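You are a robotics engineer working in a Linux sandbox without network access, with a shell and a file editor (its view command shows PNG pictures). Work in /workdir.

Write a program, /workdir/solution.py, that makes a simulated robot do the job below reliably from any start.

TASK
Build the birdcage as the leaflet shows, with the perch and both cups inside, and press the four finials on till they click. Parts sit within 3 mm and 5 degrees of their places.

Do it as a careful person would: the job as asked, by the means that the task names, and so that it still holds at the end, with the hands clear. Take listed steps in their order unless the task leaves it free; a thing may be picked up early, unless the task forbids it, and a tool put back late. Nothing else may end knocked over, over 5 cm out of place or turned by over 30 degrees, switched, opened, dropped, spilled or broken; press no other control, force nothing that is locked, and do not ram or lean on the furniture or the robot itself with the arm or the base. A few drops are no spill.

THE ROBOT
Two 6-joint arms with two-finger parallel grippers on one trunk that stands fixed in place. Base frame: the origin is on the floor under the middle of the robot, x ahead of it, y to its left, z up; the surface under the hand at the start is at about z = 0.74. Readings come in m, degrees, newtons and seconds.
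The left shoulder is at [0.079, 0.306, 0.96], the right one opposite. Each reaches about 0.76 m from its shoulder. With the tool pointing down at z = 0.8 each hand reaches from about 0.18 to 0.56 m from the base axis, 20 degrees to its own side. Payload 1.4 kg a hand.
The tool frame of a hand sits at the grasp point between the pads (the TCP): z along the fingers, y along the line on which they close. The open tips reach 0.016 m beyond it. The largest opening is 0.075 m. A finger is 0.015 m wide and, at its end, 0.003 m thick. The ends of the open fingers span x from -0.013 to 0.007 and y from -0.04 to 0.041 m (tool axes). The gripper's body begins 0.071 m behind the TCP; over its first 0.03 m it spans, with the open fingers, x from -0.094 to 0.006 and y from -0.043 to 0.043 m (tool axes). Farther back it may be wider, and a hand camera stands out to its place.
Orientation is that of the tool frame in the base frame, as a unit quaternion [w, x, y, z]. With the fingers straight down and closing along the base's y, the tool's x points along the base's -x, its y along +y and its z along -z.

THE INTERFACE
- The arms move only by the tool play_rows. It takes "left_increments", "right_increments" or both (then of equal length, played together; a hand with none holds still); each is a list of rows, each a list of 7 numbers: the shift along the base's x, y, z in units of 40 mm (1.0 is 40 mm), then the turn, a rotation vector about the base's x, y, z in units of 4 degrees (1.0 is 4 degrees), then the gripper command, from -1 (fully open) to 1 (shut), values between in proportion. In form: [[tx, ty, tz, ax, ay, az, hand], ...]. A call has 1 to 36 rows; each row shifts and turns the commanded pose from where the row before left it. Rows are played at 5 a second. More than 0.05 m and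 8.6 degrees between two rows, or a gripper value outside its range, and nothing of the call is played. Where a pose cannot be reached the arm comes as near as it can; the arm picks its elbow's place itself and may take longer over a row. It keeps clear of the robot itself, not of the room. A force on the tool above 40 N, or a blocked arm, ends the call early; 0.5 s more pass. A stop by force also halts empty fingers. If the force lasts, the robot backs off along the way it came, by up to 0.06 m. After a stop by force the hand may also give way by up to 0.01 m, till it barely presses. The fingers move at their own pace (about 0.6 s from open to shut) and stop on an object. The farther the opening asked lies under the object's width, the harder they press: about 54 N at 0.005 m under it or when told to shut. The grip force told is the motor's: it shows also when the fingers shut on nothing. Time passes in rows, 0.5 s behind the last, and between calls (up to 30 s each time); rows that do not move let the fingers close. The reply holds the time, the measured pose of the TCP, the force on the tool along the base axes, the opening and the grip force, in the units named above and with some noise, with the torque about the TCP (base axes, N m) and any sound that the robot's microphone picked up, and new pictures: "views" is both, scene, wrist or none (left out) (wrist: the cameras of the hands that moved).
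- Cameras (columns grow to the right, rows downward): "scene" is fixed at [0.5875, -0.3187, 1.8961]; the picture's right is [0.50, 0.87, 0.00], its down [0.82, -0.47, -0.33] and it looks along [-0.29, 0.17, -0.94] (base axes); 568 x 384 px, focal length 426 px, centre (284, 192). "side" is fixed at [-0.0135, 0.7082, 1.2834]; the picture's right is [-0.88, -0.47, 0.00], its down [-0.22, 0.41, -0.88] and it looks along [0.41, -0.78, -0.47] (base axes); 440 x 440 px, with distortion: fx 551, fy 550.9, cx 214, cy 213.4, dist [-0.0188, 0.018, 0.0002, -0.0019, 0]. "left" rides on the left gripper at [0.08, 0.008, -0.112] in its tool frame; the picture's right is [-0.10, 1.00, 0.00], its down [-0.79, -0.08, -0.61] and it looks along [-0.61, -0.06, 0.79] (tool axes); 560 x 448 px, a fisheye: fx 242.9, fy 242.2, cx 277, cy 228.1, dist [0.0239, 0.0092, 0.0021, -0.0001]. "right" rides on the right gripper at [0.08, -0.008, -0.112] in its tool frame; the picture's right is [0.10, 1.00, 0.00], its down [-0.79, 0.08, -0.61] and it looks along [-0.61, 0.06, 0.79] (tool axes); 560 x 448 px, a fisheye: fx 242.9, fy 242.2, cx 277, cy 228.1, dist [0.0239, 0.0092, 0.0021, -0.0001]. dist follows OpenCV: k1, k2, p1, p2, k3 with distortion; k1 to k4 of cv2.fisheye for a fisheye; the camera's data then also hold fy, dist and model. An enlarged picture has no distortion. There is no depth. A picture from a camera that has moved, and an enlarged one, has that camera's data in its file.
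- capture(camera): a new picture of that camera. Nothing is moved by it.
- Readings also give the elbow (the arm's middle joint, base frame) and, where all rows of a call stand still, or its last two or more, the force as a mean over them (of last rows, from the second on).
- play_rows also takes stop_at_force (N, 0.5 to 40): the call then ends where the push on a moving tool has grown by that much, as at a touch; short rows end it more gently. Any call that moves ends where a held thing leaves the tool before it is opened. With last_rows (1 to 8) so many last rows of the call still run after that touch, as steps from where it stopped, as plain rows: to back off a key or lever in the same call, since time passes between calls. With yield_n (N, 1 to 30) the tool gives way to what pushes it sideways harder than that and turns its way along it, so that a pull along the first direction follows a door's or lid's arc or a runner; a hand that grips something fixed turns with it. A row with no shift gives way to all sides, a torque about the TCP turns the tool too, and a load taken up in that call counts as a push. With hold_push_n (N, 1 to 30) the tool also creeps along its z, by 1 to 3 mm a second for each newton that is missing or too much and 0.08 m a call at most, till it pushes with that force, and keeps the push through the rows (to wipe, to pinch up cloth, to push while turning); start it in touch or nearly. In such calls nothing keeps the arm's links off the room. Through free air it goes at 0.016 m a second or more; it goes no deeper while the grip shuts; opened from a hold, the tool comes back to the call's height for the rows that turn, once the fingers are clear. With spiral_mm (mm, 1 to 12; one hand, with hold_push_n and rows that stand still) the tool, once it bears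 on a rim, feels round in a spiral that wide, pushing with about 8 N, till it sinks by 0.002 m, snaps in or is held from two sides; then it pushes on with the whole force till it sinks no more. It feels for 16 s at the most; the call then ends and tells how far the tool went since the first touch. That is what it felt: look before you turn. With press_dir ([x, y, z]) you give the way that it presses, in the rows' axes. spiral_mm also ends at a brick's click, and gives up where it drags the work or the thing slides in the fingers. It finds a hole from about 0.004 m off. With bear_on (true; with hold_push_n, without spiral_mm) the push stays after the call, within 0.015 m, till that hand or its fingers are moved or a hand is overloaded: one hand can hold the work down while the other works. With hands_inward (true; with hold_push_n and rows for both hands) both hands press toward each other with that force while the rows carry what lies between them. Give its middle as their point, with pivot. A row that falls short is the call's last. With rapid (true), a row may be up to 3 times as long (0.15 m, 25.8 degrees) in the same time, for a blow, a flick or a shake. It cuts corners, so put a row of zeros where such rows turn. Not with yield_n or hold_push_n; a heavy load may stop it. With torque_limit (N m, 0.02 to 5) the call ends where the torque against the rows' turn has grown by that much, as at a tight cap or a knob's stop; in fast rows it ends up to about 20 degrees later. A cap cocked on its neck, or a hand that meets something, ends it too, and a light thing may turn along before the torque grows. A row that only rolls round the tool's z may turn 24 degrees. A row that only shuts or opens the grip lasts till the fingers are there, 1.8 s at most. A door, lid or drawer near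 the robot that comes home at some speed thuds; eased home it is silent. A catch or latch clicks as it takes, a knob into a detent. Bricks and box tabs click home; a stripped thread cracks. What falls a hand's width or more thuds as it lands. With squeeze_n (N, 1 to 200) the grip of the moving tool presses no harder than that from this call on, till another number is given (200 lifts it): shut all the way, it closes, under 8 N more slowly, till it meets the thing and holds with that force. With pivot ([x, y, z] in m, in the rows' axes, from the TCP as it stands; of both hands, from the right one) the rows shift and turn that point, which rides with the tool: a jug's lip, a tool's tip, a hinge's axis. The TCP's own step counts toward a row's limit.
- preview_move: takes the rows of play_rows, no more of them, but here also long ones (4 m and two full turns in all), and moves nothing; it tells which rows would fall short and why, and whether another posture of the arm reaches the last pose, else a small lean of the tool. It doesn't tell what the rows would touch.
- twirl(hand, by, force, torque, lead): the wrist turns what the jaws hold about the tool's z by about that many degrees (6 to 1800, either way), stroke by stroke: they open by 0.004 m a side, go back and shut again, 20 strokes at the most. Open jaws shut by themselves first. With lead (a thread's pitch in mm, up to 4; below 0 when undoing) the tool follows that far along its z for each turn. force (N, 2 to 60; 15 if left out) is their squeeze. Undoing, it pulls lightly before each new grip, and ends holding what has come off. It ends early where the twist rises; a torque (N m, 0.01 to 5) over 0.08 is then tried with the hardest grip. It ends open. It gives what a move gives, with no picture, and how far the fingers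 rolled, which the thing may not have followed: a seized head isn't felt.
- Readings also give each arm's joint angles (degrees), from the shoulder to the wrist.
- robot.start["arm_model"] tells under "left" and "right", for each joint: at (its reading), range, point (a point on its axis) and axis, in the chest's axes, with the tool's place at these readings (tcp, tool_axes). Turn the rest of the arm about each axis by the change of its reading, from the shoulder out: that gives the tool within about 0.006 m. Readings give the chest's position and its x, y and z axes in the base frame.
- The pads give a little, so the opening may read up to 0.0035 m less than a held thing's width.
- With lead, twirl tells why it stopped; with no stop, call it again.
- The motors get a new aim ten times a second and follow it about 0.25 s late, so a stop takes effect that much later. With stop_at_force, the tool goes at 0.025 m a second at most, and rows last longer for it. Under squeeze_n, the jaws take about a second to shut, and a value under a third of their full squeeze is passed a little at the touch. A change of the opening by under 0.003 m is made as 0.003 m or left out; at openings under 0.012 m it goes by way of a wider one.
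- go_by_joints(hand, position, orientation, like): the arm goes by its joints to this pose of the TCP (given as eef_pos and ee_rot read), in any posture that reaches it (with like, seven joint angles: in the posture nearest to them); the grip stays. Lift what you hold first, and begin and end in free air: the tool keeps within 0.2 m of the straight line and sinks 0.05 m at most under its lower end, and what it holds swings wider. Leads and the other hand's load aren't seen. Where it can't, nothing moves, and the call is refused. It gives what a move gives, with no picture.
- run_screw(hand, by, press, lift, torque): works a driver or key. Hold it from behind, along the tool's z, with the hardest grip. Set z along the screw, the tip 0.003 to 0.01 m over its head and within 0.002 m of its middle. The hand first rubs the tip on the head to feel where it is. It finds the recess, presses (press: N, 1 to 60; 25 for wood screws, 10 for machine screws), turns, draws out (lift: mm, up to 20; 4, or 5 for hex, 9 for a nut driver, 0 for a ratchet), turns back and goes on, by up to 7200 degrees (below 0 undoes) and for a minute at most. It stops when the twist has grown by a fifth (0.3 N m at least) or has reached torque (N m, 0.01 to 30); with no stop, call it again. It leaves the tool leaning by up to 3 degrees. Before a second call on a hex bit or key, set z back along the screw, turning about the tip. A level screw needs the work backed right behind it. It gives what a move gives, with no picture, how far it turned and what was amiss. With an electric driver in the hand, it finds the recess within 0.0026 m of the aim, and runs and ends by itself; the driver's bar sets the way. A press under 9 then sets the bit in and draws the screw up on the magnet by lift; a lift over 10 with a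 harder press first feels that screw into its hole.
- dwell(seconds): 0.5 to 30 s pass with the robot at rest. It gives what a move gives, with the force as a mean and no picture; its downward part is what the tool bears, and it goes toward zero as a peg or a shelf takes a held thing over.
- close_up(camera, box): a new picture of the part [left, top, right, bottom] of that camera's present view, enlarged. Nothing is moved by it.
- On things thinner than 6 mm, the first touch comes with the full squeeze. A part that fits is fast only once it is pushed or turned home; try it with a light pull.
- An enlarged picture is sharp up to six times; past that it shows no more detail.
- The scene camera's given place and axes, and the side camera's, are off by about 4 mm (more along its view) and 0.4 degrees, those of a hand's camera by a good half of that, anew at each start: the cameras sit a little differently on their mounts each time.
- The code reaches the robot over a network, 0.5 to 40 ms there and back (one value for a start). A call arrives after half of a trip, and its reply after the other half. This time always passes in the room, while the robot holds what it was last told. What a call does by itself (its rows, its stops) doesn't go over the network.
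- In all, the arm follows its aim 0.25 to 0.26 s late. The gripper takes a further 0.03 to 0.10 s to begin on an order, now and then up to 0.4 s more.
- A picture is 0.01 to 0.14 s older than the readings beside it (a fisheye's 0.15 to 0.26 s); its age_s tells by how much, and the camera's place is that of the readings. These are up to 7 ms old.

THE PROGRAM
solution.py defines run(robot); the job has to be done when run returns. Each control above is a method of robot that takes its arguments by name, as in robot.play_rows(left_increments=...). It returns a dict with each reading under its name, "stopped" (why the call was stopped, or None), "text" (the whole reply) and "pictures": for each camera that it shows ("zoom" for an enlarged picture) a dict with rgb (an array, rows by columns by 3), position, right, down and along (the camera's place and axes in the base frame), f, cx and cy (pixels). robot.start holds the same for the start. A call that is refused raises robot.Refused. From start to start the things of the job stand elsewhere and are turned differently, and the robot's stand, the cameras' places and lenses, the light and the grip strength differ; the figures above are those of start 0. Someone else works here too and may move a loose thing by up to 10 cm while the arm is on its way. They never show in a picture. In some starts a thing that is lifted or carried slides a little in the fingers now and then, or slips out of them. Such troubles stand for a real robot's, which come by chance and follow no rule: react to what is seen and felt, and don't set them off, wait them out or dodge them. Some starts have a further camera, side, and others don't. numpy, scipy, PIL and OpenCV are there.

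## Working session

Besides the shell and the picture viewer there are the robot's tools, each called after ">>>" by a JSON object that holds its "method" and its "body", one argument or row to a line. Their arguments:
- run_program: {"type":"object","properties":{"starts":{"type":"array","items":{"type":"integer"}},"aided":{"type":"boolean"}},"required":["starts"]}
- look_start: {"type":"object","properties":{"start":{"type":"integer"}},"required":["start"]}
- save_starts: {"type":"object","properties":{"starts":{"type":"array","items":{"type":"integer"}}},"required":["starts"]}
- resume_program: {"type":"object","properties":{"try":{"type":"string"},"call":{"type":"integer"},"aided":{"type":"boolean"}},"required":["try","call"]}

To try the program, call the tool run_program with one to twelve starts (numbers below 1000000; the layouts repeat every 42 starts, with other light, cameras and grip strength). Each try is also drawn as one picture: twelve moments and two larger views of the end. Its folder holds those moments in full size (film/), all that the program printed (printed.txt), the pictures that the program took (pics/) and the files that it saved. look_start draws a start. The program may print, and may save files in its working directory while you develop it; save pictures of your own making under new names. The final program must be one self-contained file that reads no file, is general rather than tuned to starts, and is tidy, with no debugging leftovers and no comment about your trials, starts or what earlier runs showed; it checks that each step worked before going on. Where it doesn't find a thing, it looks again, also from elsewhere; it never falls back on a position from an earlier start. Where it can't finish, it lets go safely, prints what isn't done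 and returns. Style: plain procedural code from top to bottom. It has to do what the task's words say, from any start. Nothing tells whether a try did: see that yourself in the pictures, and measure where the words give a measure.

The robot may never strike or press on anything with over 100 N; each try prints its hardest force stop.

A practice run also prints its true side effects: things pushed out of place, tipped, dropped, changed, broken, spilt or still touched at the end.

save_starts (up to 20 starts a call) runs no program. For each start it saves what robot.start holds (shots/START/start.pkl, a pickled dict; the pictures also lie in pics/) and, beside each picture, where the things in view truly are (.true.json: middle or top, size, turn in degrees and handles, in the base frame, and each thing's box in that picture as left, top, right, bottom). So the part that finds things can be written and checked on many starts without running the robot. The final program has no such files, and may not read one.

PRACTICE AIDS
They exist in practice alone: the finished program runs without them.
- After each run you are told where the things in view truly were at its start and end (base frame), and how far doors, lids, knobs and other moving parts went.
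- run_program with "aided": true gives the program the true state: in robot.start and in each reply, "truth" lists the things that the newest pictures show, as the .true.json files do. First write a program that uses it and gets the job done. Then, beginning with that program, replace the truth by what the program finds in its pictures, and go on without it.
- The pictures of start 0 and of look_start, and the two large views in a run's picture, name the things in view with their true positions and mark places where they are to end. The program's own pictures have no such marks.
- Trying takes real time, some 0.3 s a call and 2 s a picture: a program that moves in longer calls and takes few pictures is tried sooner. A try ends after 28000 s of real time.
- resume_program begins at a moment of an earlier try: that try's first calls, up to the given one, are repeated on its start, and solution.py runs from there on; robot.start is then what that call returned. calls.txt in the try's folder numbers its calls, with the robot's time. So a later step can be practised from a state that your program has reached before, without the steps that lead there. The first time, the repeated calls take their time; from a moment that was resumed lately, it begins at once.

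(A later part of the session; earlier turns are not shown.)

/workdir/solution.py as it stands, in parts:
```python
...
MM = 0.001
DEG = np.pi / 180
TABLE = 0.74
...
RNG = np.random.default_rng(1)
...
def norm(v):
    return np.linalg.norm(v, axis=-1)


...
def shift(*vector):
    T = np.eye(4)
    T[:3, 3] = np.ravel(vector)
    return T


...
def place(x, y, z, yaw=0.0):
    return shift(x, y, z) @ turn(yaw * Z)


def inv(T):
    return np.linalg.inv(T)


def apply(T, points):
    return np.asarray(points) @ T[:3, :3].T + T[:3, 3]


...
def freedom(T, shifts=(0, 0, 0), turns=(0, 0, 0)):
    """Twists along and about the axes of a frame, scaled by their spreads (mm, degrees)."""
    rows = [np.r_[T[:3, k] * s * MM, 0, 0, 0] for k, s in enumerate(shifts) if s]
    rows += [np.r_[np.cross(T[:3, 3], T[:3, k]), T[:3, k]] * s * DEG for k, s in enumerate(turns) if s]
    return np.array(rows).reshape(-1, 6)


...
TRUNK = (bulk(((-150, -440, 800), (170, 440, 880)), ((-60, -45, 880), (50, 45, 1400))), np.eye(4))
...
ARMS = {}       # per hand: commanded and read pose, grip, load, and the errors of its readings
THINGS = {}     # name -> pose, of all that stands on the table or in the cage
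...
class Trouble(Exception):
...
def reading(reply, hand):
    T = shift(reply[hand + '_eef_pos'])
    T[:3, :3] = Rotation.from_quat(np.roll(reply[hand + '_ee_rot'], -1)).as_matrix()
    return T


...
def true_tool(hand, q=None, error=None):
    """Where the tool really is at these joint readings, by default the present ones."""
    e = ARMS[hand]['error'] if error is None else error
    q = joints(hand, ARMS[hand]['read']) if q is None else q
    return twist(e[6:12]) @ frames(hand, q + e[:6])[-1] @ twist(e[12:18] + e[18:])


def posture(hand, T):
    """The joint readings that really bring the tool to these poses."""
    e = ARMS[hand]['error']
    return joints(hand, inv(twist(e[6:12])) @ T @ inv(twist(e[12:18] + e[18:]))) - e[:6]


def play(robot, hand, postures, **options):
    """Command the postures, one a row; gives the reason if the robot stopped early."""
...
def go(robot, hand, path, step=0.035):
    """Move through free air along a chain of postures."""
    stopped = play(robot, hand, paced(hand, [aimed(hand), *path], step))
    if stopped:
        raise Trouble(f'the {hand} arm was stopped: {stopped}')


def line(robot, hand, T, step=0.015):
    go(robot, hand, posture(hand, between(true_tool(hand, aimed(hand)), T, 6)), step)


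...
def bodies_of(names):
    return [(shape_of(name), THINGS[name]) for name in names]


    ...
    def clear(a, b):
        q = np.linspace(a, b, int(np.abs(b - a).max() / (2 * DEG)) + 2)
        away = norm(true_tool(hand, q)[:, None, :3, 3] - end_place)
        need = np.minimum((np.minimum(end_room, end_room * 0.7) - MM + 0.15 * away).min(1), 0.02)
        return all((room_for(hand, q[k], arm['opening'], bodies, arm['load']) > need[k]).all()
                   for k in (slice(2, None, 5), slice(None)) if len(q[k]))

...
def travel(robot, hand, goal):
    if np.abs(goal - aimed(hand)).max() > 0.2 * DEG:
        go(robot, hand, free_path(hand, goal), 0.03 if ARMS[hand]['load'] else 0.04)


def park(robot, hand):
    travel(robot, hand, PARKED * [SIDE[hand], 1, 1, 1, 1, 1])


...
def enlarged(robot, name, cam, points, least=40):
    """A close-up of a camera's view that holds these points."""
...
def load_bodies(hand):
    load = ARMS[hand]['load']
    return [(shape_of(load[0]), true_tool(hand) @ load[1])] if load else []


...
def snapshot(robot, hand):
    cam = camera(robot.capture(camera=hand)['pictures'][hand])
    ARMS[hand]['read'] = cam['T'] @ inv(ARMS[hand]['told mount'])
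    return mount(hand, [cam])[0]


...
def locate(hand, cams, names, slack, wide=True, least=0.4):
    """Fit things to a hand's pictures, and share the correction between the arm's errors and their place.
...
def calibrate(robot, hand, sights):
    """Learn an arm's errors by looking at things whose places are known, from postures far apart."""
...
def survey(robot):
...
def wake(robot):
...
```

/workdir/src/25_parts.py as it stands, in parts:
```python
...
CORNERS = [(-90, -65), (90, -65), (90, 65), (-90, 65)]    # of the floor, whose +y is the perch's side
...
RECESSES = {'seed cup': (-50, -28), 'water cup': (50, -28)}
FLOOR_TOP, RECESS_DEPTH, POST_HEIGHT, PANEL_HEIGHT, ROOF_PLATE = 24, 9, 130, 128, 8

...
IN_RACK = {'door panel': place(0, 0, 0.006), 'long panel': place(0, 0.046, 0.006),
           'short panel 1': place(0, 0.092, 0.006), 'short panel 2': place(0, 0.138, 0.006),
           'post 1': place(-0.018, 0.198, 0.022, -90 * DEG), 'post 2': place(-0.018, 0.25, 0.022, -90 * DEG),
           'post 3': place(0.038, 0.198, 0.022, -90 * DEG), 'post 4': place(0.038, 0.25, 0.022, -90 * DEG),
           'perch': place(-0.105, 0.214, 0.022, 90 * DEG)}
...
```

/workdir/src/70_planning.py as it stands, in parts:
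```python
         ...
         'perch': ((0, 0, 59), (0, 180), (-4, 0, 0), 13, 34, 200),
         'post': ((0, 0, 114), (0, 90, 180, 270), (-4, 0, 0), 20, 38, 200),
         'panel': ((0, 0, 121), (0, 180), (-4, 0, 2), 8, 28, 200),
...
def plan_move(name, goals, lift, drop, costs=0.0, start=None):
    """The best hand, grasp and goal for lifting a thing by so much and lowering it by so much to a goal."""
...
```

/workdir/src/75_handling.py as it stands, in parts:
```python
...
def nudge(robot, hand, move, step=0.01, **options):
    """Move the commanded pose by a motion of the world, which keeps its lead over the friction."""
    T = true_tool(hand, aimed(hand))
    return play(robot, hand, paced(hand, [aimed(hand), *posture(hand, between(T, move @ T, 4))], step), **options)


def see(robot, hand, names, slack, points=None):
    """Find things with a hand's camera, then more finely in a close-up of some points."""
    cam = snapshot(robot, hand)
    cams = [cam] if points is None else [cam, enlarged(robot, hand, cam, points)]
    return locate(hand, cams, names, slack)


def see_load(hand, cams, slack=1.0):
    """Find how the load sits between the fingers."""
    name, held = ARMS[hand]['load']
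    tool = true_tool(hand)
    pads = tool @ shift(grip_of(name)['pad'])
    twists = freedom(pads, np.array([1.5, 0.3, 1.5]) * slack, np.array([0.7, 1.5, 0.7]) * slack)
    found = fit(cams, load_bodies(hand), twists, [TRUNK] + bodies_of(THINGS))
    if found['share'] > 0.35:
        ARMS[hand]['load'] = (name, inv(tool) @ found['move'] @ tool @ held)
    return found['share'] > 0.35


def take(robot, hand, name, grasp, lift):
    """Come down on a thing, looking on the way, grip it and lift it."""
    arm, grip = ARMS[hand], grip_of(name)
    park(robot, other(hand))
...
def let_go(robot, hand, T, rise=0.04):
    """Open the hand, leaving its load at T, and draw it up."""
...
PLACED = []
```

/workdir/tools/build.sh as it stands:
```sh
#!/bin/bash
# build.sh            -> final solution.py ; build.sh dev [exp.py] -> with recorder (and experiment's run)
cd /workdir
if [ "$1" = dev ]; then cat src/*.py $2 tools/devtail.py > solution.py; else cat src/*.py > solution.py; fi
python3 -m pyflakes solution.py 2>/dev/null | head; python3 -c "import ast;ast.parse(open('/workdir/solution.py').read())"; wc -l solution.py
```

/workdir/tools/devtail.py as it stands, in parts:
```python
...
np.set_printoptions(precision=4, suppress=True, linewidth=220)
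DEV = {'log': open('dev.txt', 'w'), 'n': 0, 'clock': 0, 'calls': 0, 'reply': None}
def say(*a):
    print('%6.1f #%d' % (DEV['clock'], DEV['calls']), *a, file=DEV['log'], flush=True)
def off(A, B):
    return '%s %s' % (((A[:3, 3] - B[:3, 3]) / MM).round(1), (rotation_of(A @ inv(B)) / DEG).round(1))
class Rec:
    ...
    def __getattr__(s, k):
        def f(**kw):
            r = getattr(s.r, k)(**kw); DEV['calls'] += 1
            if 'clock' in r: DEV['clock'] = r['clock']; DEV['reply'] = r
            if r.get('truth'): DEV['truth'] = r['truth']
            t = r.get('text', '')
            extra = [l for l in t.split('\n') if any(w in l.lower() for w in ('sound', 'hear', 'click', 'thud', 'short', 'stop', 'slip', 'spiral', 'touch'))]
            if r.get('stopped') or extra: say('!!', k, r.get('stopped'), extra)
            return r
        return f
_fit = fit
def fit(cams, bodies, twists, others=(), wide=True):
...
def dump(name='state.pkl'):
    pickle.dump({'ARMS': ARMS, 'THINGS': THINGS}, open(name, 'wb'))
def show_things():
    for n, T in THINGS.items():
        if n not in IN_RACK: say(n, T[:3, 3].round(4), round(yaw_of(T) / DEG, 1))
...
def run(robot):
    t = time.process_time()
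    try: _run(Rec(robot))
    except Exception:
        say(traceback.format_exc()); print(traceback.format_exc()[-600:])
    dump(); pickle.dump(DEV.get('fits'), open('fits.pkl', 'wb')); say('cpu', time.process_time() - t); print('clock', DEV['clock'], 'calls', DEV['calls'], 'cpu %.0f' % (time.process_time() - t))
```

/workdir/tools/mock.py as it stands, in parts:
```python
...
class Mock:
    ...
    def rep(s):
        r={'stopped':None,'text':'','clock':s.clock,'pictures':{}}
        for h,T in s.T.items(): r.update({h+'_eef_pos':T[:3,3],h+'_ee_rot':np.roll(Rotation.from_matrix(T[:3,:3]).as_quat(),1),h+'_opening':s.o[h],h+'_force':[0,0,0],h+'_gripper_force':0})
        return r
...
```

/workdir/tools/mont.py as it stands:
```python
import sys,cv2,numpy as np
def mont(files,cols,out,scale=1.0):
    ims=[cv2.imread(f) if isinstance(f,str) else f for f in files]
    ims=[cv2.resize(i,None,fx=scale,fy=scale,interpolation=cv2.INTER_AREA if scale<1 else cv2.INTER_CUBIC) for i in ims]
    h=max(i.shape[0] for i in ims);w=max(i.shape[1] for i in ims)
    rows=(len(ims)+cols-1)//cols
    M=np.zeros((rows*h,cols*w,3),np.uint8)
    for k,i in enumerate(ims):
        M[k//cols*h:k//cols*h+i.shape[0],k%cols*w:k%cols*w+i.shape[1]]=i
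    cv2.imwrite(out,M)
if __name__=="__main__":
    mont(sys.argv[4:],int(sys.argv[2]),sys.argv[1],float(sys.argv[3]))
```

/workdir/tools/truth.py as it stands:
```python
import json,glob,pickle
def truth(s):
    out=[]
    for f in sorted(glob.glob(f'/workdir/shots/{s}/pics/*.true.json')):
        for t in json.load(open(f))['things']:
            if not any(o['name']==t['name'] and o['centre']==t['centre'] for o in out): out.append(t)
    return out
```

View /workdir/my/m.png

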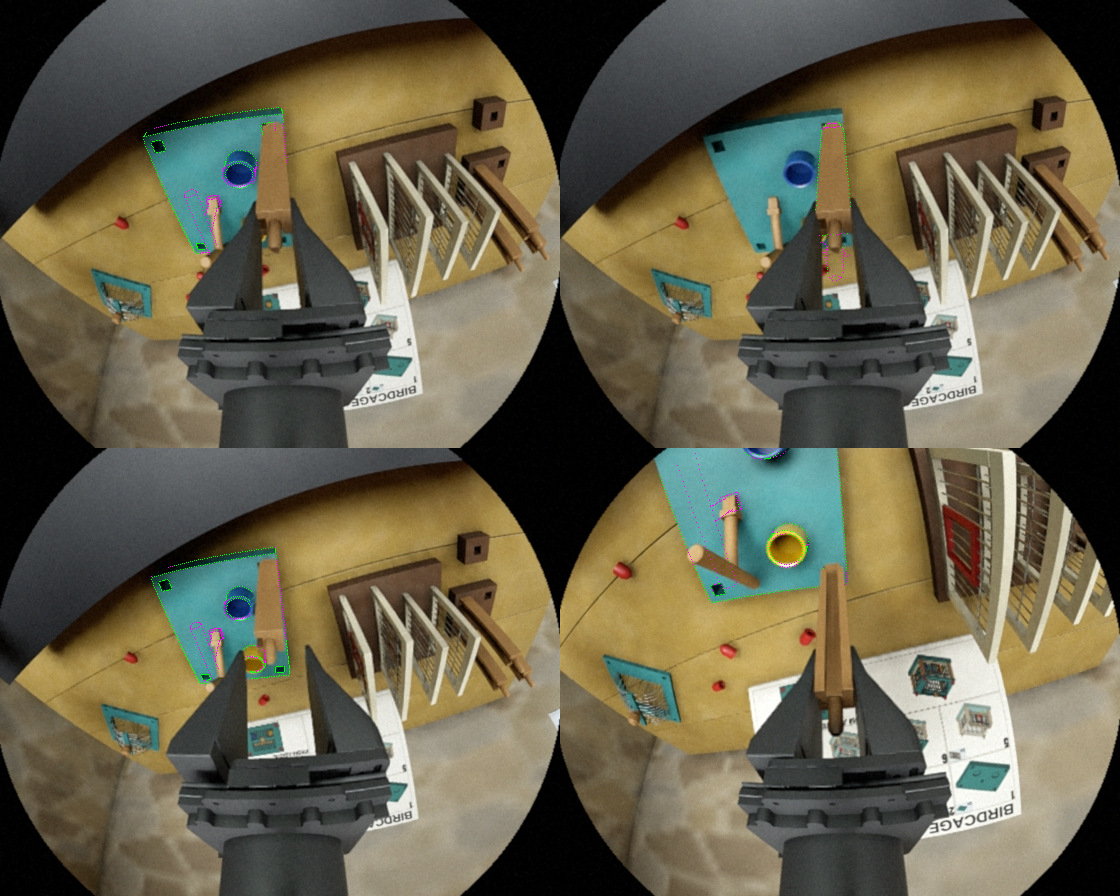

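```bash
cd /workdir; cat exp/e1.py; ls runs/010_start20 | grep -v jpg; grep -v fit runs/010_start20/dev.txt | cut -c1-200 | tail -50; head -c 1500 runs/011_start11/calls.txt; python3 -c "import mujoco" ; pip list 2>/dev/null | head -40
```

```text
def run(robot):
    wake(robot); survey(robot); show_things()
    cam = from_above(robot)
    L = THINGS['leaflet']; z = enlarged(robot, 'scene', cam, corners_of(bodies_of(['leaflet']))); cv2.imwrite('leaflet.jpg', z['rgb'][..., ::-1])
    R = ['rack'] + list(IN_RACK)
    for hand, sights in (('left', [(['floor'], 2), (R, 2), (R, 2), (['floor'], 2), (R, 2)]), ('right', [(['floor'], 2), (['roof'], 2), (['floor'], 2), (['roof'], 2), (['floor'], 2)])):
        say(hand, calibrate(robot, hand, sights), (ARMS[hand]['error'][:6] / DEG).round(1), (ARMS[hand]['error'][6:] * 1000).round(0))
        if hand == 'left':
            q0 = posture(hand, shift(.3, -.05, .95) @ pointing(-50 * DEG, 25 * DEG)); travel(robot, hand, q0)
            D = np.array([.5, .5, .5, .7, .7, .7]) * DEG
            for name, amp, n, rep in (('plain', 0, 1, 1), ('d6', 1, 6, 1), ('d12', 1, 12, 1), ('d6x2', 1, 6, 2), ('D12', 2, 12, 1), ('D8x2', 2, 8, 2)):
                E = []
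                for k in range(6):
                    q = joints(hand, shift(RNG.normal(size=3) * 1.5 * MM) @ frames(hand, q0)[-1])
                    play(robot, hand, [q + D * amp * (1 - i / n) * (-1) ** i for i in range(n) for _ in range(rep)] + [q])
                    E.append(np.r_[(ARMS[hand]['read'] - frames(hand, q)[-1])[:3, 3] / MM, (joints(hand, ARMS[hand]['read']) - q) / DEG])
                say(name, np.mean(E, 0).round(2), np.std(E, 0).round(2))
            for s in (1, -1, 1, -1):
                play(robot, hand, [q0 - s * 2 * DEG * np.ones(6)] * 2); play(robot, hand, np.linspace(q0 - s * 2 * DEG, q0, 8))
                say('from', -s, ((joints(hand, ARMS[hand]['read']) - q0) / DEG).round(2), ARMS[hand]['force'])
            say(DEV['reply']['text'])
        park(robot, hand)
    show_things()
calls.txt
dev.txt
film
film.png
pics
printed.txt
solution.py
state.pkl
   6.5 #13 rack [0.5062 0.172  0.74  ] -0.0
   6.5 #13 water cup [ 0.5137 -0.1435  0.74  ] -0.5
   6.5 #13 finial 1 [ 0.273  -0.0939  0.749 ] 139.4
   6.5 #13 finial 2 [0.2868 0.0142 0.749 ] 48.0
   6.5 #13 finial 3 [ 0.3969 -0.1689  0.749 ] 125.7
   6.5 #13 finial 4 [ 0.3432 -0.1302  0.749 ] -167.1
   6.5 #13 seed cup [ 0.5883 -0.1314  0.74  ] -0.8
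  48.9 #25 left 5 [ 0.   0.8  0.  -1.   0.6 -1.9] [  8.  -0.   3.  -2. -12.  -2.   2.   0.  -1.  -2.   2.  -3.   0.  -0.   0.   5.   1.   0.]
  59.1 #32 plain [ 0.7   0.21  0.31  0.05  0.17 -0.33  0.3   0.1   0.01] [0.91 0.57 0.74 0.09 0.19 0.16 0.14 0.08 0.17]
  70.7 #38 d6 [ 0.13  0.15  0.65  0.04 -0.02 -0.13  0.15 -0.02 -0.08] [0.41 0.44 0.34 0.1  0.16 0.22 0.19 0.12 0.19]
  89.4 #44 d12 [ 0.02 -0.25  0.8  -0.03  0.03 -0.22  0.19  0.07 -0.14] [0.38 0.5  0.68 0.05 0.1  0.21 0.18 0.17 0.12]
 108.1 #50 d6x2 [ 0.15 -0.73  0.41 -0.01  0.16 -0.32  0.17 -0.02 -0.16] [0.43 0.3  0.4  0.03 0.06 0.04 0.15 0.11 0.15]
 127.0 #56 D12 [ 0.79 -0.7   0.32  0.03  0.2  -0.35  0.13  0.08 -0.27] [0.5  0.37 0.61 0.06 0.1  0.23 0.18 0.1  0.08]
 150.5 #62 D8x2 [ 0.19 -0.17  1.14  0.   -0.09 -0.1   0.06  0.1  -0.33] [0.63 0.91 0.81 0.09 0.26 0.39 0.25 0.12 0.17]
 153.5 #64 from -1 [ 0.02 -0.22 -0.09  0.07 -0.15 -0.2 ] [ 2.  -2.   0.9]
 156.5 #66 from 1 [ 0.21 -0.06  0.04  0.11  0.12  0.  ] [-0.6  0.7 -0.8]
 159.6 #68 from -1 [ 0.05 -0.05 -0.31  0.11 -0.16 -0.17] [-0.7  0.8  2. ]
 162.6 #70 from 1 [ 0.03  0.26 -0.31  0.28  0.42 -0.28] [ 1.1 -1.2 -0.7]
 162.6 #70 clock: 162.6
left_eef_pos: [0.3025, -0.0497, 0.9483]
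left_ee_rot: [0.19, 0.425, 0.881, -0.089]
left_force: [1.1, -1.2, -0.7]
left_torque: [-0.01, 0.0, 0.0]
left_opening: 0.0751
left_gripper_force: 0.0
left_joint angles: [55.6, 21.4, 0.0, 87.0, 47.5, 91.9, 3.7]
left_elbow: [0.1259, 0.204, 1.2059]
right_eef_pos: [0.1604, -0.4736, 1.0597]
right_ee_rot: [0.222, 0.483, 0.837, -0.131]
right_force: [0.1, 0.3, -0.3]
right_torque: [0.0, 0.01, -0.02]
right_opening: 0.0751
right_gripper_force: 0.1
right_joint angles: [-59.6, -29.9, 0.0, 110.0, 70.1, 90.5, 0.2]
right_elbow: [0.003, -0.2041, 1.1891]
left joints allow a turn about the tool's z of: [120.0, -120.0]
chest position: [-0.0, -0.0001, 0.9599]
chest axes: [[1.0, 0.0, 0.0], [0.0, 1.0, 0.0], [0.0, 0.0, 1.0]]
 188.4 #81 right 5 [ 0.   0.2  0.6 -3.1 -1.   0. ] [  2.  -0.   1.  -3. -13.   1.   0.   0.  -1.   1.  -0.  -0.  -0.   0.   0.   2.   2.  -2.]
 193.6 #82 floor [0.5284 0.0134 0.74  ] -177.4
 193.6 #82 roof [ 0.4325 -0.3719  0.74  ] 147.9
 193.6 #82 leaflet [0.6934 0.064  0.74  ] 9.7
 193.6 #82 rack [0.5072 0.1732 0.74  ] 0.4
 193.6 #82 water cup [ 0.5137 -0.1435  0.74  ] -0.5
 193.6 #82 finial 1 [ 0.273  -0.0939  0.749 ] 139.4
 193.6 #82 finial 2 [0.2868 0.0142 0.749 ] 48.0
 193.6 #82 finial 3 [ 0.3969 -0.1689  0.749 ] 125.7
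 193.6 #82 finial 4 [ 0.3432 -0.1302  0.749 ] -167.1
 193.6 #82 seed cup [ 0.5883 -0.1314  0.74  ] -0.8
 193.6 #82 cpu 25.178508888
1 3.7 s play_rows
2 7.0 s play_rows
3 7.0 s capture
4 9.5 s close_up
5 13.4 s close_up
6 15.5 s close_up
7 17.8 s close_up
8 18.8 s close_up
9 19.3 s close_up
10 19.7 s close_up
11 20.1 s close_up
12 20.5 s close_up
13 24.0 s close_up
14 29.2 s play_rows
15 29.2 s capture
16 34.9 s play_rows
17 34.9 s capture
18 41.9 s play_rows
19 41.9 s capture
20 48.4 s play_rows
21 53.4 s play_rows
22 53.4 s capture
23 57.0 s play_rows
24 57.1 s capture
25 62.4 s play_rows
26 62.4 s capture
27 66.3 s play_rows
28 66.3 s capture
29 68.8 s play_rows
30 68.8 s capture
31 70.6 s play_rows
32 70.6 s capture
33 72.4 s play_rows
34 73.1 s play_rows
35 73.8 s play_rows
36 74.5 s play_rows
37 76.0 s play_rows
38 77.9 s play_rows
39 77.9 s capture
40 81.7 s play_rows
41 81.7 s capture
42 84.0 s play_rows
43 85.8 s play_rows
44 87.3 s play_rows
45 87.3 s capture
46 92.2 s play_rows
47 92.2 s capture
48 92.2 s close_up
49 94.3 s play_rows
50 94.3 s capture
51 94.3 s close_up
52 96.5 s play_rows
53 97.3 s play_rows
54 98.0 s play_rows
55 100.8 s play_rows
56 102.8 s play_rows
57 105.3 s play_rows
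58 105.3 s capture
59 107.0 s play_rows
60 107.8 s play_rows
61 108.5 s play_rows
62 109.2 s play_rows
63 110.0 s play_rows
64 110.7 s play_rows
65 110.7 s capture
66 110.7 s close_up
67 112.3 s play_rows
68 113.1 s play_rows
69 113.8 s play_rows
70 114.5 s play_rows
71 115.2 s play_rows
72 115.3 s capture
73 115.3 s close_up
74 116.9 s play_rows
75 117.6 s play_rows
76 118.3 s play_rows
77 119.0 s play_rows
```

```bash
cd /workdir; python3 - <<'E'
import re
s=open('tools/devtail.py').read()
s=s.replace("""            extra = [l for l in t.split('\\n') if any(w in l.lower() for w in ('sound', 'hear', 'click', 'thud', 'short', 'stop', 'slip', 'spiral', 'touch'))]
""","""            extra = [l for l in t.split('\\n') if l and not l.startswith(('clock', 'left_', 'right_', 'chest', 'stops so', 'left joints', 'right joints')) and k not in ('capture', 'close_up')]
            if 'left_force' in r: DEV['moves'].append((DEV['calls'], {h: (ARMS[h]['aim'].copy(), reading(r, h), r[h + '_force'], r[h + '_torque']) for h in ARMS}))
""")
s=s.replace("'reply': None}","'reply': None, 'moves': []}")
s=s.replace("""def show_things():""","""def checkpoint(label=''):
    say('CHECKPOINT', label)
    pickle.dump({k: globals()[k] for k in ('ARMS', 'THINGS', 'PLACED', 'NOTES') if k in globals()}, open('ck%d.pkl' % DEV['calls'], 'wb'))
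def restore():
    if 'SAVED' not in globals(): return False
    import base64
    DEV['calls'] = SAVED_AT
    for k, v in pickle.loads(base64.b64decode(SAVED)).items():
        globals()[k].clear(); (globals()[k].update if isinstance(v, dict) else globals()[k].extend)(v)
    return True
def show_things():""")
s=s.replace("dump(); pickle.dump(","dump(); pickle.dump(DEV['moves'], open('moves.pkl', 'wb')); pickle.dump(")
open('tools/devtail.py','w').write(s)
open('tools/build.sh','w').write('''#!/bin/bash
# build.sh -> final solution.py ; build.sh dev [exp.py [RUN CALL]] -> with recorder (experiment's run, checkpoint embedded)
cd /workdir
if [ "$1" = dev ]; then cat src/*.py $2 tools/devtail.py > solution.py
  if [ -n "$3" ]; then echo "SAVED_AT = $4; SAVED = '$(base64 -w0 runs/$3/ck$4.pkl)'" >> solution.py; fi
else cat src/*.py > solution.py; fi
python3 -c "import ast;ast.parse(open('/workdir/solution.py').read())"; wc -l solution.py
''')
s=open('src/25_parts.py').read()
s=s.replace("= 24, 9, 130","= 24, 8, 130")
open('src/25_parts.py','w').write(s)
s=open('src/75_handling.py').read()
s=s.replace("""    twists = freedom(pads, np.array([1.5, 0.3, 1.5]) * slack, np.array([0.7, 1.5, 0.7]) * slack)
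    found = fit(cams, load_bodies(hand), twists, [TRUNK] + bodies_of(THINGS))
""","""    twists = freedom(pads, np.array([1.5, 0.3, 1.5]) * slack, np.array([0.7, 1.5, 0.7]) * slack)
    screens = [TRUNK] + bodies_of(THINGS)
    found = fit(cams, load_bodies(hand), twists, screens)
    if slack >= 1:
        for drop in (0.008, 0.018):
            lower = [(part, shift(-drop * Z) @ T) for part, T in load_bodies(hand)]
            slid = fit(cams[:1], lower, np.vstack([twists, np.r_[4 * MM * Z, 0, 0, 0]]), screens)
            if slid['share'] > found['share'] + 0.05:
                found = dict(slid, move=slid['move'] @ shift(-drop * Z))
""")
open('src/75_handling.py','w').write(s)
s=open('src/70_planning.py').read()
s=s.replace("'post': ((0, 0, 114)","'post': ((0, 0, 108)")
open('src/70_planning.py','w').write(s)
E
cat > exp/e3.py <<'E'


def tip_off(hand, seat, tip):
    """tip relative to where it enters, in floor axes"""
    return apply(inv(THINGS['floor']) @ true_tool(hand) @ ARMS[hand]['load'][1], tip) - apply(shift(0, 0, -tip[2]) @ seat, tip)

def look(robot, hand, seat, tip, slack=.5):
    sq = np.array([(x, y, 0) for x in (-1, 1) for y in (-1, 1)]) * 10 * MM
    cam = snapshot(robot, hand)
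    cams = [cam, enlarged(robot, hand, cam, apply(THINGS['floor'] @ seat, sq))]
    locate(hand, cams, ['floor'] + PLACED, 1.0); see_load(hand, cams, slack)
    d = tip_off(hand, seat, tip)
    view = apply(inv(THINGS['floor']), cam['T'][:3, 3]) - seat[:3, 3]
    return d, d - view * d[2] / view[2]

def run(robot):
    name, hand = 'post 2', 'left'; tip = np.array([0, 0, -.016])
    seats = [place(CORNERS[i][0] * MM, CORNERS[i][1] * MM, .024, i * 90 * DEG) for i in range(4)]
    if not restore():
        wake(robot); survey(robot); show_things()
        R = ['rack'] + list(IN_RACK)
        for hand, sights in (('right', [(['floor'], 2), (['roof'], 2), (['floor'], 2)]), ('left', [(['floor'], 2), (R, 2), (R, 2), (['floor'], 2)])):
            say(hand, calibrate(robot, hand, sights), (ARMS[hand]['error'][:6] / DEG).round(1), (ARMS[hand]['error'][6:] * 1000).round(0))
            if hand == 'right': park(robot, hand)
        goals = [place(0.315, -0.045, TABLE, a * DEG) for a in (-15, 165)]
        plan = plan_move('floor', goals, 0.04, 0.04); hand = plan['hand']; say('PLAN', plan['hand'], plan['score'])
        take(robot, hand, 'floor', plan['grasp'], 0.04)
        see_load(hand, [snapshot(robot, hand)])
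        goal = goals[plan['goal']]
        travel(robot, hand, posture(hand, shift(0.04 * Z) @ goal @ inv(ARMS[hand]['load'][1])))
        see_load(hand, [snapshot(robot, hand)])
        line(robot, hand, goal @ inv(ARMS[hand]['load'][1]), 0.008)
        let_go(robot, hand, goal)
        see(robot, hand, ['floor'], 3)
        checkpoint('floor')
        plan = plan_move(name, [THINGS['floor'] @ s for s in seats], .06, .04)
        hand, grasp, seat = plan['hand'], plan['grasp'], seats[plan['goal']]
        take(robot, hand, name, grasp, .03)
        travel(robot, hand, posture(hand, shift(0.045 * Z) @ THINGS['floor'] @ seat @ grasp))
        look(robot, hand, seat, tip, 1)
        checkpoint('post')
    arm = ARMS[hand]
    seat = min(seats, key=lambda s: norm(tip_off(hand, s, tip)))
    def at(x, y, z, extra=np.eye(4)):
        return posture(hand, THINGS['floor'] @ shift(x, y, z + .016) @ seat @ shift(tip) @ extra @ shift(-tip) @ inv(arm['load'][1]))
    o = lambda: (tip_off(hand, seat, tip) / MM).round(2)
    go(robot, hand, [at(0, 0, .008)], .01)
    say('A hover', look(robot, hand, seat, tip))
    q = [at(.003, .003, z * MM) for z in (6, 6, 4, 2, 0, -1.5, -3)]
    for k in range(8):
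        play(robot, hand, q); a = o(); f = arm['force']
        d, e = look(robot, hand, seat, tip)
        say('A peck', a, f, 'seen', (d / MM).round(2), (e / MM).round(2))
    for way in (X, Y):
      for depth in (-1.5, -3.5):
        play(robot, hand, [at(.003, .003, z * MM) for z in (6, 6, 4, 2, 0, depth)])
        say('B start', way, depth, (look(robot, hand, seat, tip)[1] / MM).round(2), arm['force'])
        for s in (2, 4, 7):
            v = np.array([.003, .003, depth * MM]) + way * s * MM * (1 if seat[:3, 3] @ way < 0 else -.4 * 0 + 1)
            play(robot, hand, [at(*v)] * 2); a = o(); F = THINGS['floor']
            say('B slide', s, a, arm['force'], 'seen', (look(robot, hand, seat, tip)[1] / MM).round(2), off(THINGS['floor'], F))
    go(robot, hand, [at(0, 0, .008)], .005)
    for trial in range(6):
        go(robot, hand, [at(*RNG.normal(size=2) * .004, .012)], .005); go(robot, hand, [at(0, 0, .006)], .005)
        look(robot, hand, seat, tip)
        c = np.zeros(2)
        for k in range(8):
            play(robot, hand, [at(*c, z * MM) for z in (5, 5, 3.5, 2, 0.5, -1, -2.5, -4)]); a = o()
            if a[2] < -2.3:
                say('C in after', k, a, arm['force']); break
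            d, e = look(robot, hand, seat, tip)
            say('C peck', (c / MM).round(2), a, arm['force'], 'seen', (d / MM).round(2), (e / MM).round(2))
            c = c - e[:2] * .7
        nudge(robot, hand, shift(.012 * Z), .004)
    let_go(robot, hand, THINGS['floor'] @ seat) if 0 else None
E
tools/build.sh dev exp/e3.py; python3 tools/mock.py 27 20 24 7
```

```text
1379 solution.py
start 27: Traceback (most recent call last):
  File "solution.py", line 1376, in run
  File "solution.py", line 1262, in run
  File "solution.py", line 1071, in survey
  File "solution.py", line 856, in park
  File "solution.py", line 852, in travel
  File "solution.py", line 776, in go
  File "solution.py", line 742, in play
  File "solution.py", line 1335, in f
KeyError: 'left_torque'

clock 2.9000000000000004 calls 1 cpu 0
start 20: Traceback (most recent call last):
  File "solution.py", line 1376, in run
  File "solution.py", line 1262, in run
  File "solution.py", line 1071, in survey
  File "solution.py", line 856, in park
  File "solution.py", line 852, in travel
  File "solution.py", line 776, in go
  File "solution.py", line 742, in play
  File "solution.py", line 1335, in f
KeyError: 'left_torque'

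clock 2.9000000000000004 calls 2 cpu 0
start 24: Traceback (most recent call last):
  File "solution.py", line 1376, in run
  File "solution.py", line 1262, in run
  File "solution.py", line 1071, in survey
  File "solution.py", line 856, in park
  File "solution.py", line 852, in travel
  File "solution.py", line 776, in go
  File "solution.py", line 742, in play
  File "solution.py", line 1335, in f
KeyError: 'left_torque'

clock 3.7 calls 3 cpu 0
start 7: Traceback (most recent call last):
  File "solution.py", line 1376, in run
  File "solution.py", line 1262, in run
  File "solution.py", line 1071, in survey
  File "solution.py", line 856, in park
  File "solution.py", line 852, in travel
  File "solution.py", line 776, in go
  File "solution.py", line 742, in play
  File "solution.py", line 1335, in f
KeyError: 'left_torque'

clock 2.9000000000000004 calls 4 cpu 0
```

```bash
cd /workdir; sed -i "s/h+'_force':\[0,0,0\],/h+'_force':[0,0,0],h+'_torque':[0,0,0],/" tools/mock.py; sed -i 's/traceback.format_exc()\[-600:\]/traceback.format_exc()[-250:]/' tools/devtail.py; tools/build.sh dev exp/e3.py;  python3 tools/mock.py 27 20 24 7
```

```text
1379 solution.py
start 27: clock 144.9000000000001 calls 154 cpu 2
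start 20: clock 155.30000000000013 calls 310 cpu 2
start 24: clock 158.90000000000015 calls 466 cpu 3
start 7: clock 143.1000000000001 calls 620 cpu 2
```

```bash
cd /workdir; cat > /tmp/z.py <<'E'
exec(open('/workdir/tools/dev.py').read())
for n in range(42):
    t=truth(n); F=inv(place(.315,-.045,TABLE,-15*DEG))
    small=[x for x in t if x['name'] in('finial','seed cup','water cup')]
    d=min((np.abs(apply(F,x['centre'])[:2])-[.106,.081]).max() for x in small)
    if d>.025: print(n,round(d,3),len(small),end=' | ')
E
python3 /tmp/z.py
```

```text
3 0.06 5 | 4 0.044 5 | 10 0.027 5 | 11 0.081 5 | 17 0.042 5 | 27 0.038 5 | 31 0.068 5 | 33 0.043 5 | 35 0.053 5 | 37 0.151 5 | 41 0.05 5 | 
```

>>> {"method": "run_program", "body": {
  "starts": [3,17,31]
}}

```text
start 3: the program ran to its end; ended at 231 s after 179 calls; force stops 0; side effects: aviary post is still touched; picture: runs/012_start3/film.png
truly, at the start (base frame, m): cage floor middle [0.442, -0.138, 0.752], turned -4.0 degrees; grooved post middle [0.487, 0.271, 0.829], turned -90.0 degrees; grooved post middle [0.543, 0.271, 0.829], turned -90.0 degrees; grooved post middle [0.487, 0.219, 0.829], turned -90.0 degrees; grooved post middle [0.543, 0.219, 0.829], turned -90.0 degrees; perch middle [0.4, 0.235, 0.787], turned -90.0 degrees; seed cup middle [0.267, -0.178, 0.756], turned 152.0 degrees; water cup middle [0.622, -0.092, 0.756], turned -94.0 degrees; short panel middle [0.505, 0.159, 0.81], turned 0.0 degrees; short panel middle [0.505, 0.113, 0.81], turned 0.0 degrees; long plain panel middle [0.505, 0.067, 0.81], turned 0.0 degrees; door panel middle [0.505, 0.021, 0.81], turned 0.0 degrees; cage roof middle [0.469, -0.605, 0.78], turned 37.0 degrees; finial middle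 [0.638, -0.173, 0.749], turned -7.0 degrees; finial middle [0.457, -0.363, 0.749], turned -3.0 degrees; finial middle [0.387, -0.323, 0.749], turned 136.0 degrees
truly, at the end (base frame, m): cage floor middle [0.319, -0.034, 0.764], turned -19.0 degrees; grooved post middle [0.255, 0.052, 0.857], turned -109.0 degrees; grooved post middle [0.543, 0.271, 0.829], turned -90.0 degrees; grooved post middle [0.487, 0.219, 0.829], turned -90.0 degrees; grooved post middle [0.543, 0.219, 0.829], turned -90.0 degrees; perch middle [0.4, 0.235, 0.787], turned -90.0 degrees; seed cup middle [0.267, -0.178, 0.756], turned 152.0 degrees; water cup middle [0.622, -0.092, 0.756], turned -94.0 degrees; short panel middle [0.505, 0.159, 0.81], turned 0.0 degrees; short panel middle [0.505, 0.113, 0.81], turned 0.0 degrees; long plain panel middle [0.505, 0.067, 0.81], turned 0.0 degrees; door panel middle [0.505, 0.024, 0.81], turned 0.0 degrees; cage roof middle [0.469, -0.605, 0.78], turned 37.0 degrees; finial middle [0.638, -0.173, 0.749], turned -7.0 degrees; finial middle [0.457, -0.363, 0.749], turned -3.0 degrees; finial middle [0.387, -0.323, 0.749], turned 136.0 degrees
clock 231.1 calls 179 cpu 66

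start 17: the program ran to its end; ended at 321 s after 268 calls; force stops 0; side effects: aviary post is still touched; picture: runs/012_start17/film.png
truly, at the start (base frame, m): cage floor middle [0.389, 0.011, 0.752], turned 177.0 degrees; grooved post middle [0.487, 0.421, 0.829], turned -90.0 degrees; grooved post middle [0.543, 0.421, 0.829], turned -90.0 degrees; grooved post middle [0.487, 0.369, 0.829], turned -90.0 degrees; grooved post middle [0.543, 0.369, 0.829], turned -90.0 degrees; perch middle [0.4, 0.385, 0.787], turned -90.0 degrees; seed cup middle [0.442, -0.141, 0.756], turned -125.0 degrees; water cup middle [0.594, -0.296, 0.756], turned -77.0 degrees; short panel middle [0.505, 0.309, 0.81], turned 0.0 degrees; short panel middle [0.505, 0.263, 0.81], turned 0.0 degrees; long plain panel middle [0.505, 0.217, 0.81], turned 0.0 degrees; door panel middle [0.505, 0.171, 0.81], turned 0.0 degrees; cage roof middle [0.429, -0.419, 0.78], turned -73.0 degrees; finial middle [0.367, 0.183, 0.749], turned 120.0 degrees; finial middle [0.532, -0.055, 0.749], turned -131.0 degrees; finial middle [0.467, -0.197, 0.749], turned -93.0 degrees
truly, at the end (base frame, m): cage floor middle [0.321, -0.044, 0.752], turned 165.0 degrees; grooved post middle [0.251, 0.042, 0.854], turned -105.0 degrees; grooved post middle [0.543, 0.421, 0.829], turned -90.0 degrees; grooved post middle [0.487, 0.369, 0.829], turned -90.0 degrees; grooved post middle [0.543, 0.369, 0.829], turned -90.0 degrees; perch middle [0.4, 0.385, 0.787], turned -90.0 degrees; seed cup middle [0.442, -0.141, 0.756], turned -125.0 degrees; water cup middle [0.594, -0.296, 0.756], turned -77.0 degrees; short panel middle [0.505, 0.309, 0.81], turned 0.0 degrees; short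 panel middle [0.505, 0.263, 0.81], turned 0.0 degrees; long plain panel middle [0.505, 0.217, 0.81], turned 0.0 degrees; door panel middle [0.505, 0.171, 0.81], turned 0.0 degrees; cage roof middle [0.429, -0.419, 0.78], turned -73.0 degrees; finial middle [0.367, 0.183, 0.749], turned 120.0 degrees; finial middle [0.532, -0.055, 0.749], turned -131.0 degrees; finial middle [0.467, -0.197, 0.749], turned -93.0 degrees
clock 320.5 calls 268 cpu 94

start 31: the program ran to its end; ended at 245 s after 181 calls; force stops 0; side effects: aviary post is still touched; picture: runs/012_start31/film.png
truly, at the start (base frame, m): cage floor middle [0.282, 0.011, 0.752], turned -65.0 degrees; grooved post middle [0.387, 0.421, 0.829], turned -90.0 degrees; grooved post middle [0.443, 0.421, 0.829], turned -90.0 degrees; grooved post middle [0.387, 0.369, 0.829], turned -90.0 degrees; grooved post middle [0.443, 0.369, 0.829], turned -90.0 degrees; perch middle [0.3, 0.385, 0.787], turned -90.0 degrees; seed cup middle [0.465, 0.113, 0.756], turned 139.0 degrees; water cup middle [0.535, -0.058, 0.756], turned 115.0 degrees; short panel middle [0.405, 0.309, 0.81], turned 0.0 degrees; short panel middle [0.405, 0.263, 0.81], turned 0.0 degrees; long plain panel middle [0.405, 0.217, 0.81], turned 0.0 degrees; door panel middle [0.405, 0.171, 0.81], turned 0.0 degrees; cage roof middle [0.358, -0.45, 0.78], turned -29.0 degrees; finial middle [0.21, -0.171, 0.749], turned -180.0 degrees; finial middle [0.376, -0.268, 0.749], turned 76.0 degrees; finial middle [0.486, -0.197, 0.749], turned 158.0 degrees
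truly, at the end (base frame, m): cage floor middle [0.32, -0.043, 0.752], turned -15.0 degrees; grooved post middle [0.424, -0.003, 0.851], turned 165.0 degrees; grooved post middle [0.443, 0.421, 0.829], turned -90.0 degrees; grooved post middle [0.387, 0.369, 0.829], turned -90.0 degrees; grooved post middle [0.443, 0.369, 0.829], turned -90.0 degrees; perch middle [0.3, 0.385, 0.787], turned -90.0 degrees; seed cup middle [0.465, 0.113, 0.756], turned 139.0 degrees; water cup middle [0.535, -0.058, 0.756], turned 115.0 degrees; short panel middle [0.405, 0.309, 0.81], turned 0.0 degrees; short panel middle [0.405, 0.263, 0.81], turned 0.0 degrees; long plain panel middle [0.405, 0.217, 0.81], turned 0.0 degrees; door panel middle [0.405, 0.171, 0.81], turned 0.0 degrees; cage roof middle [0.358, -0.45, 0.78], turned -29.0 degrees; finial middle [0.21, -0.171, 0.749], turned -180.0 degrees; finial middle [0.376, -0.268, 0.749], turned 76.0 degrees; finial middle [0.486, -0.197, 0.749], turned 158.0 degrees
clock 245.3 calls 181 cpu 64
```

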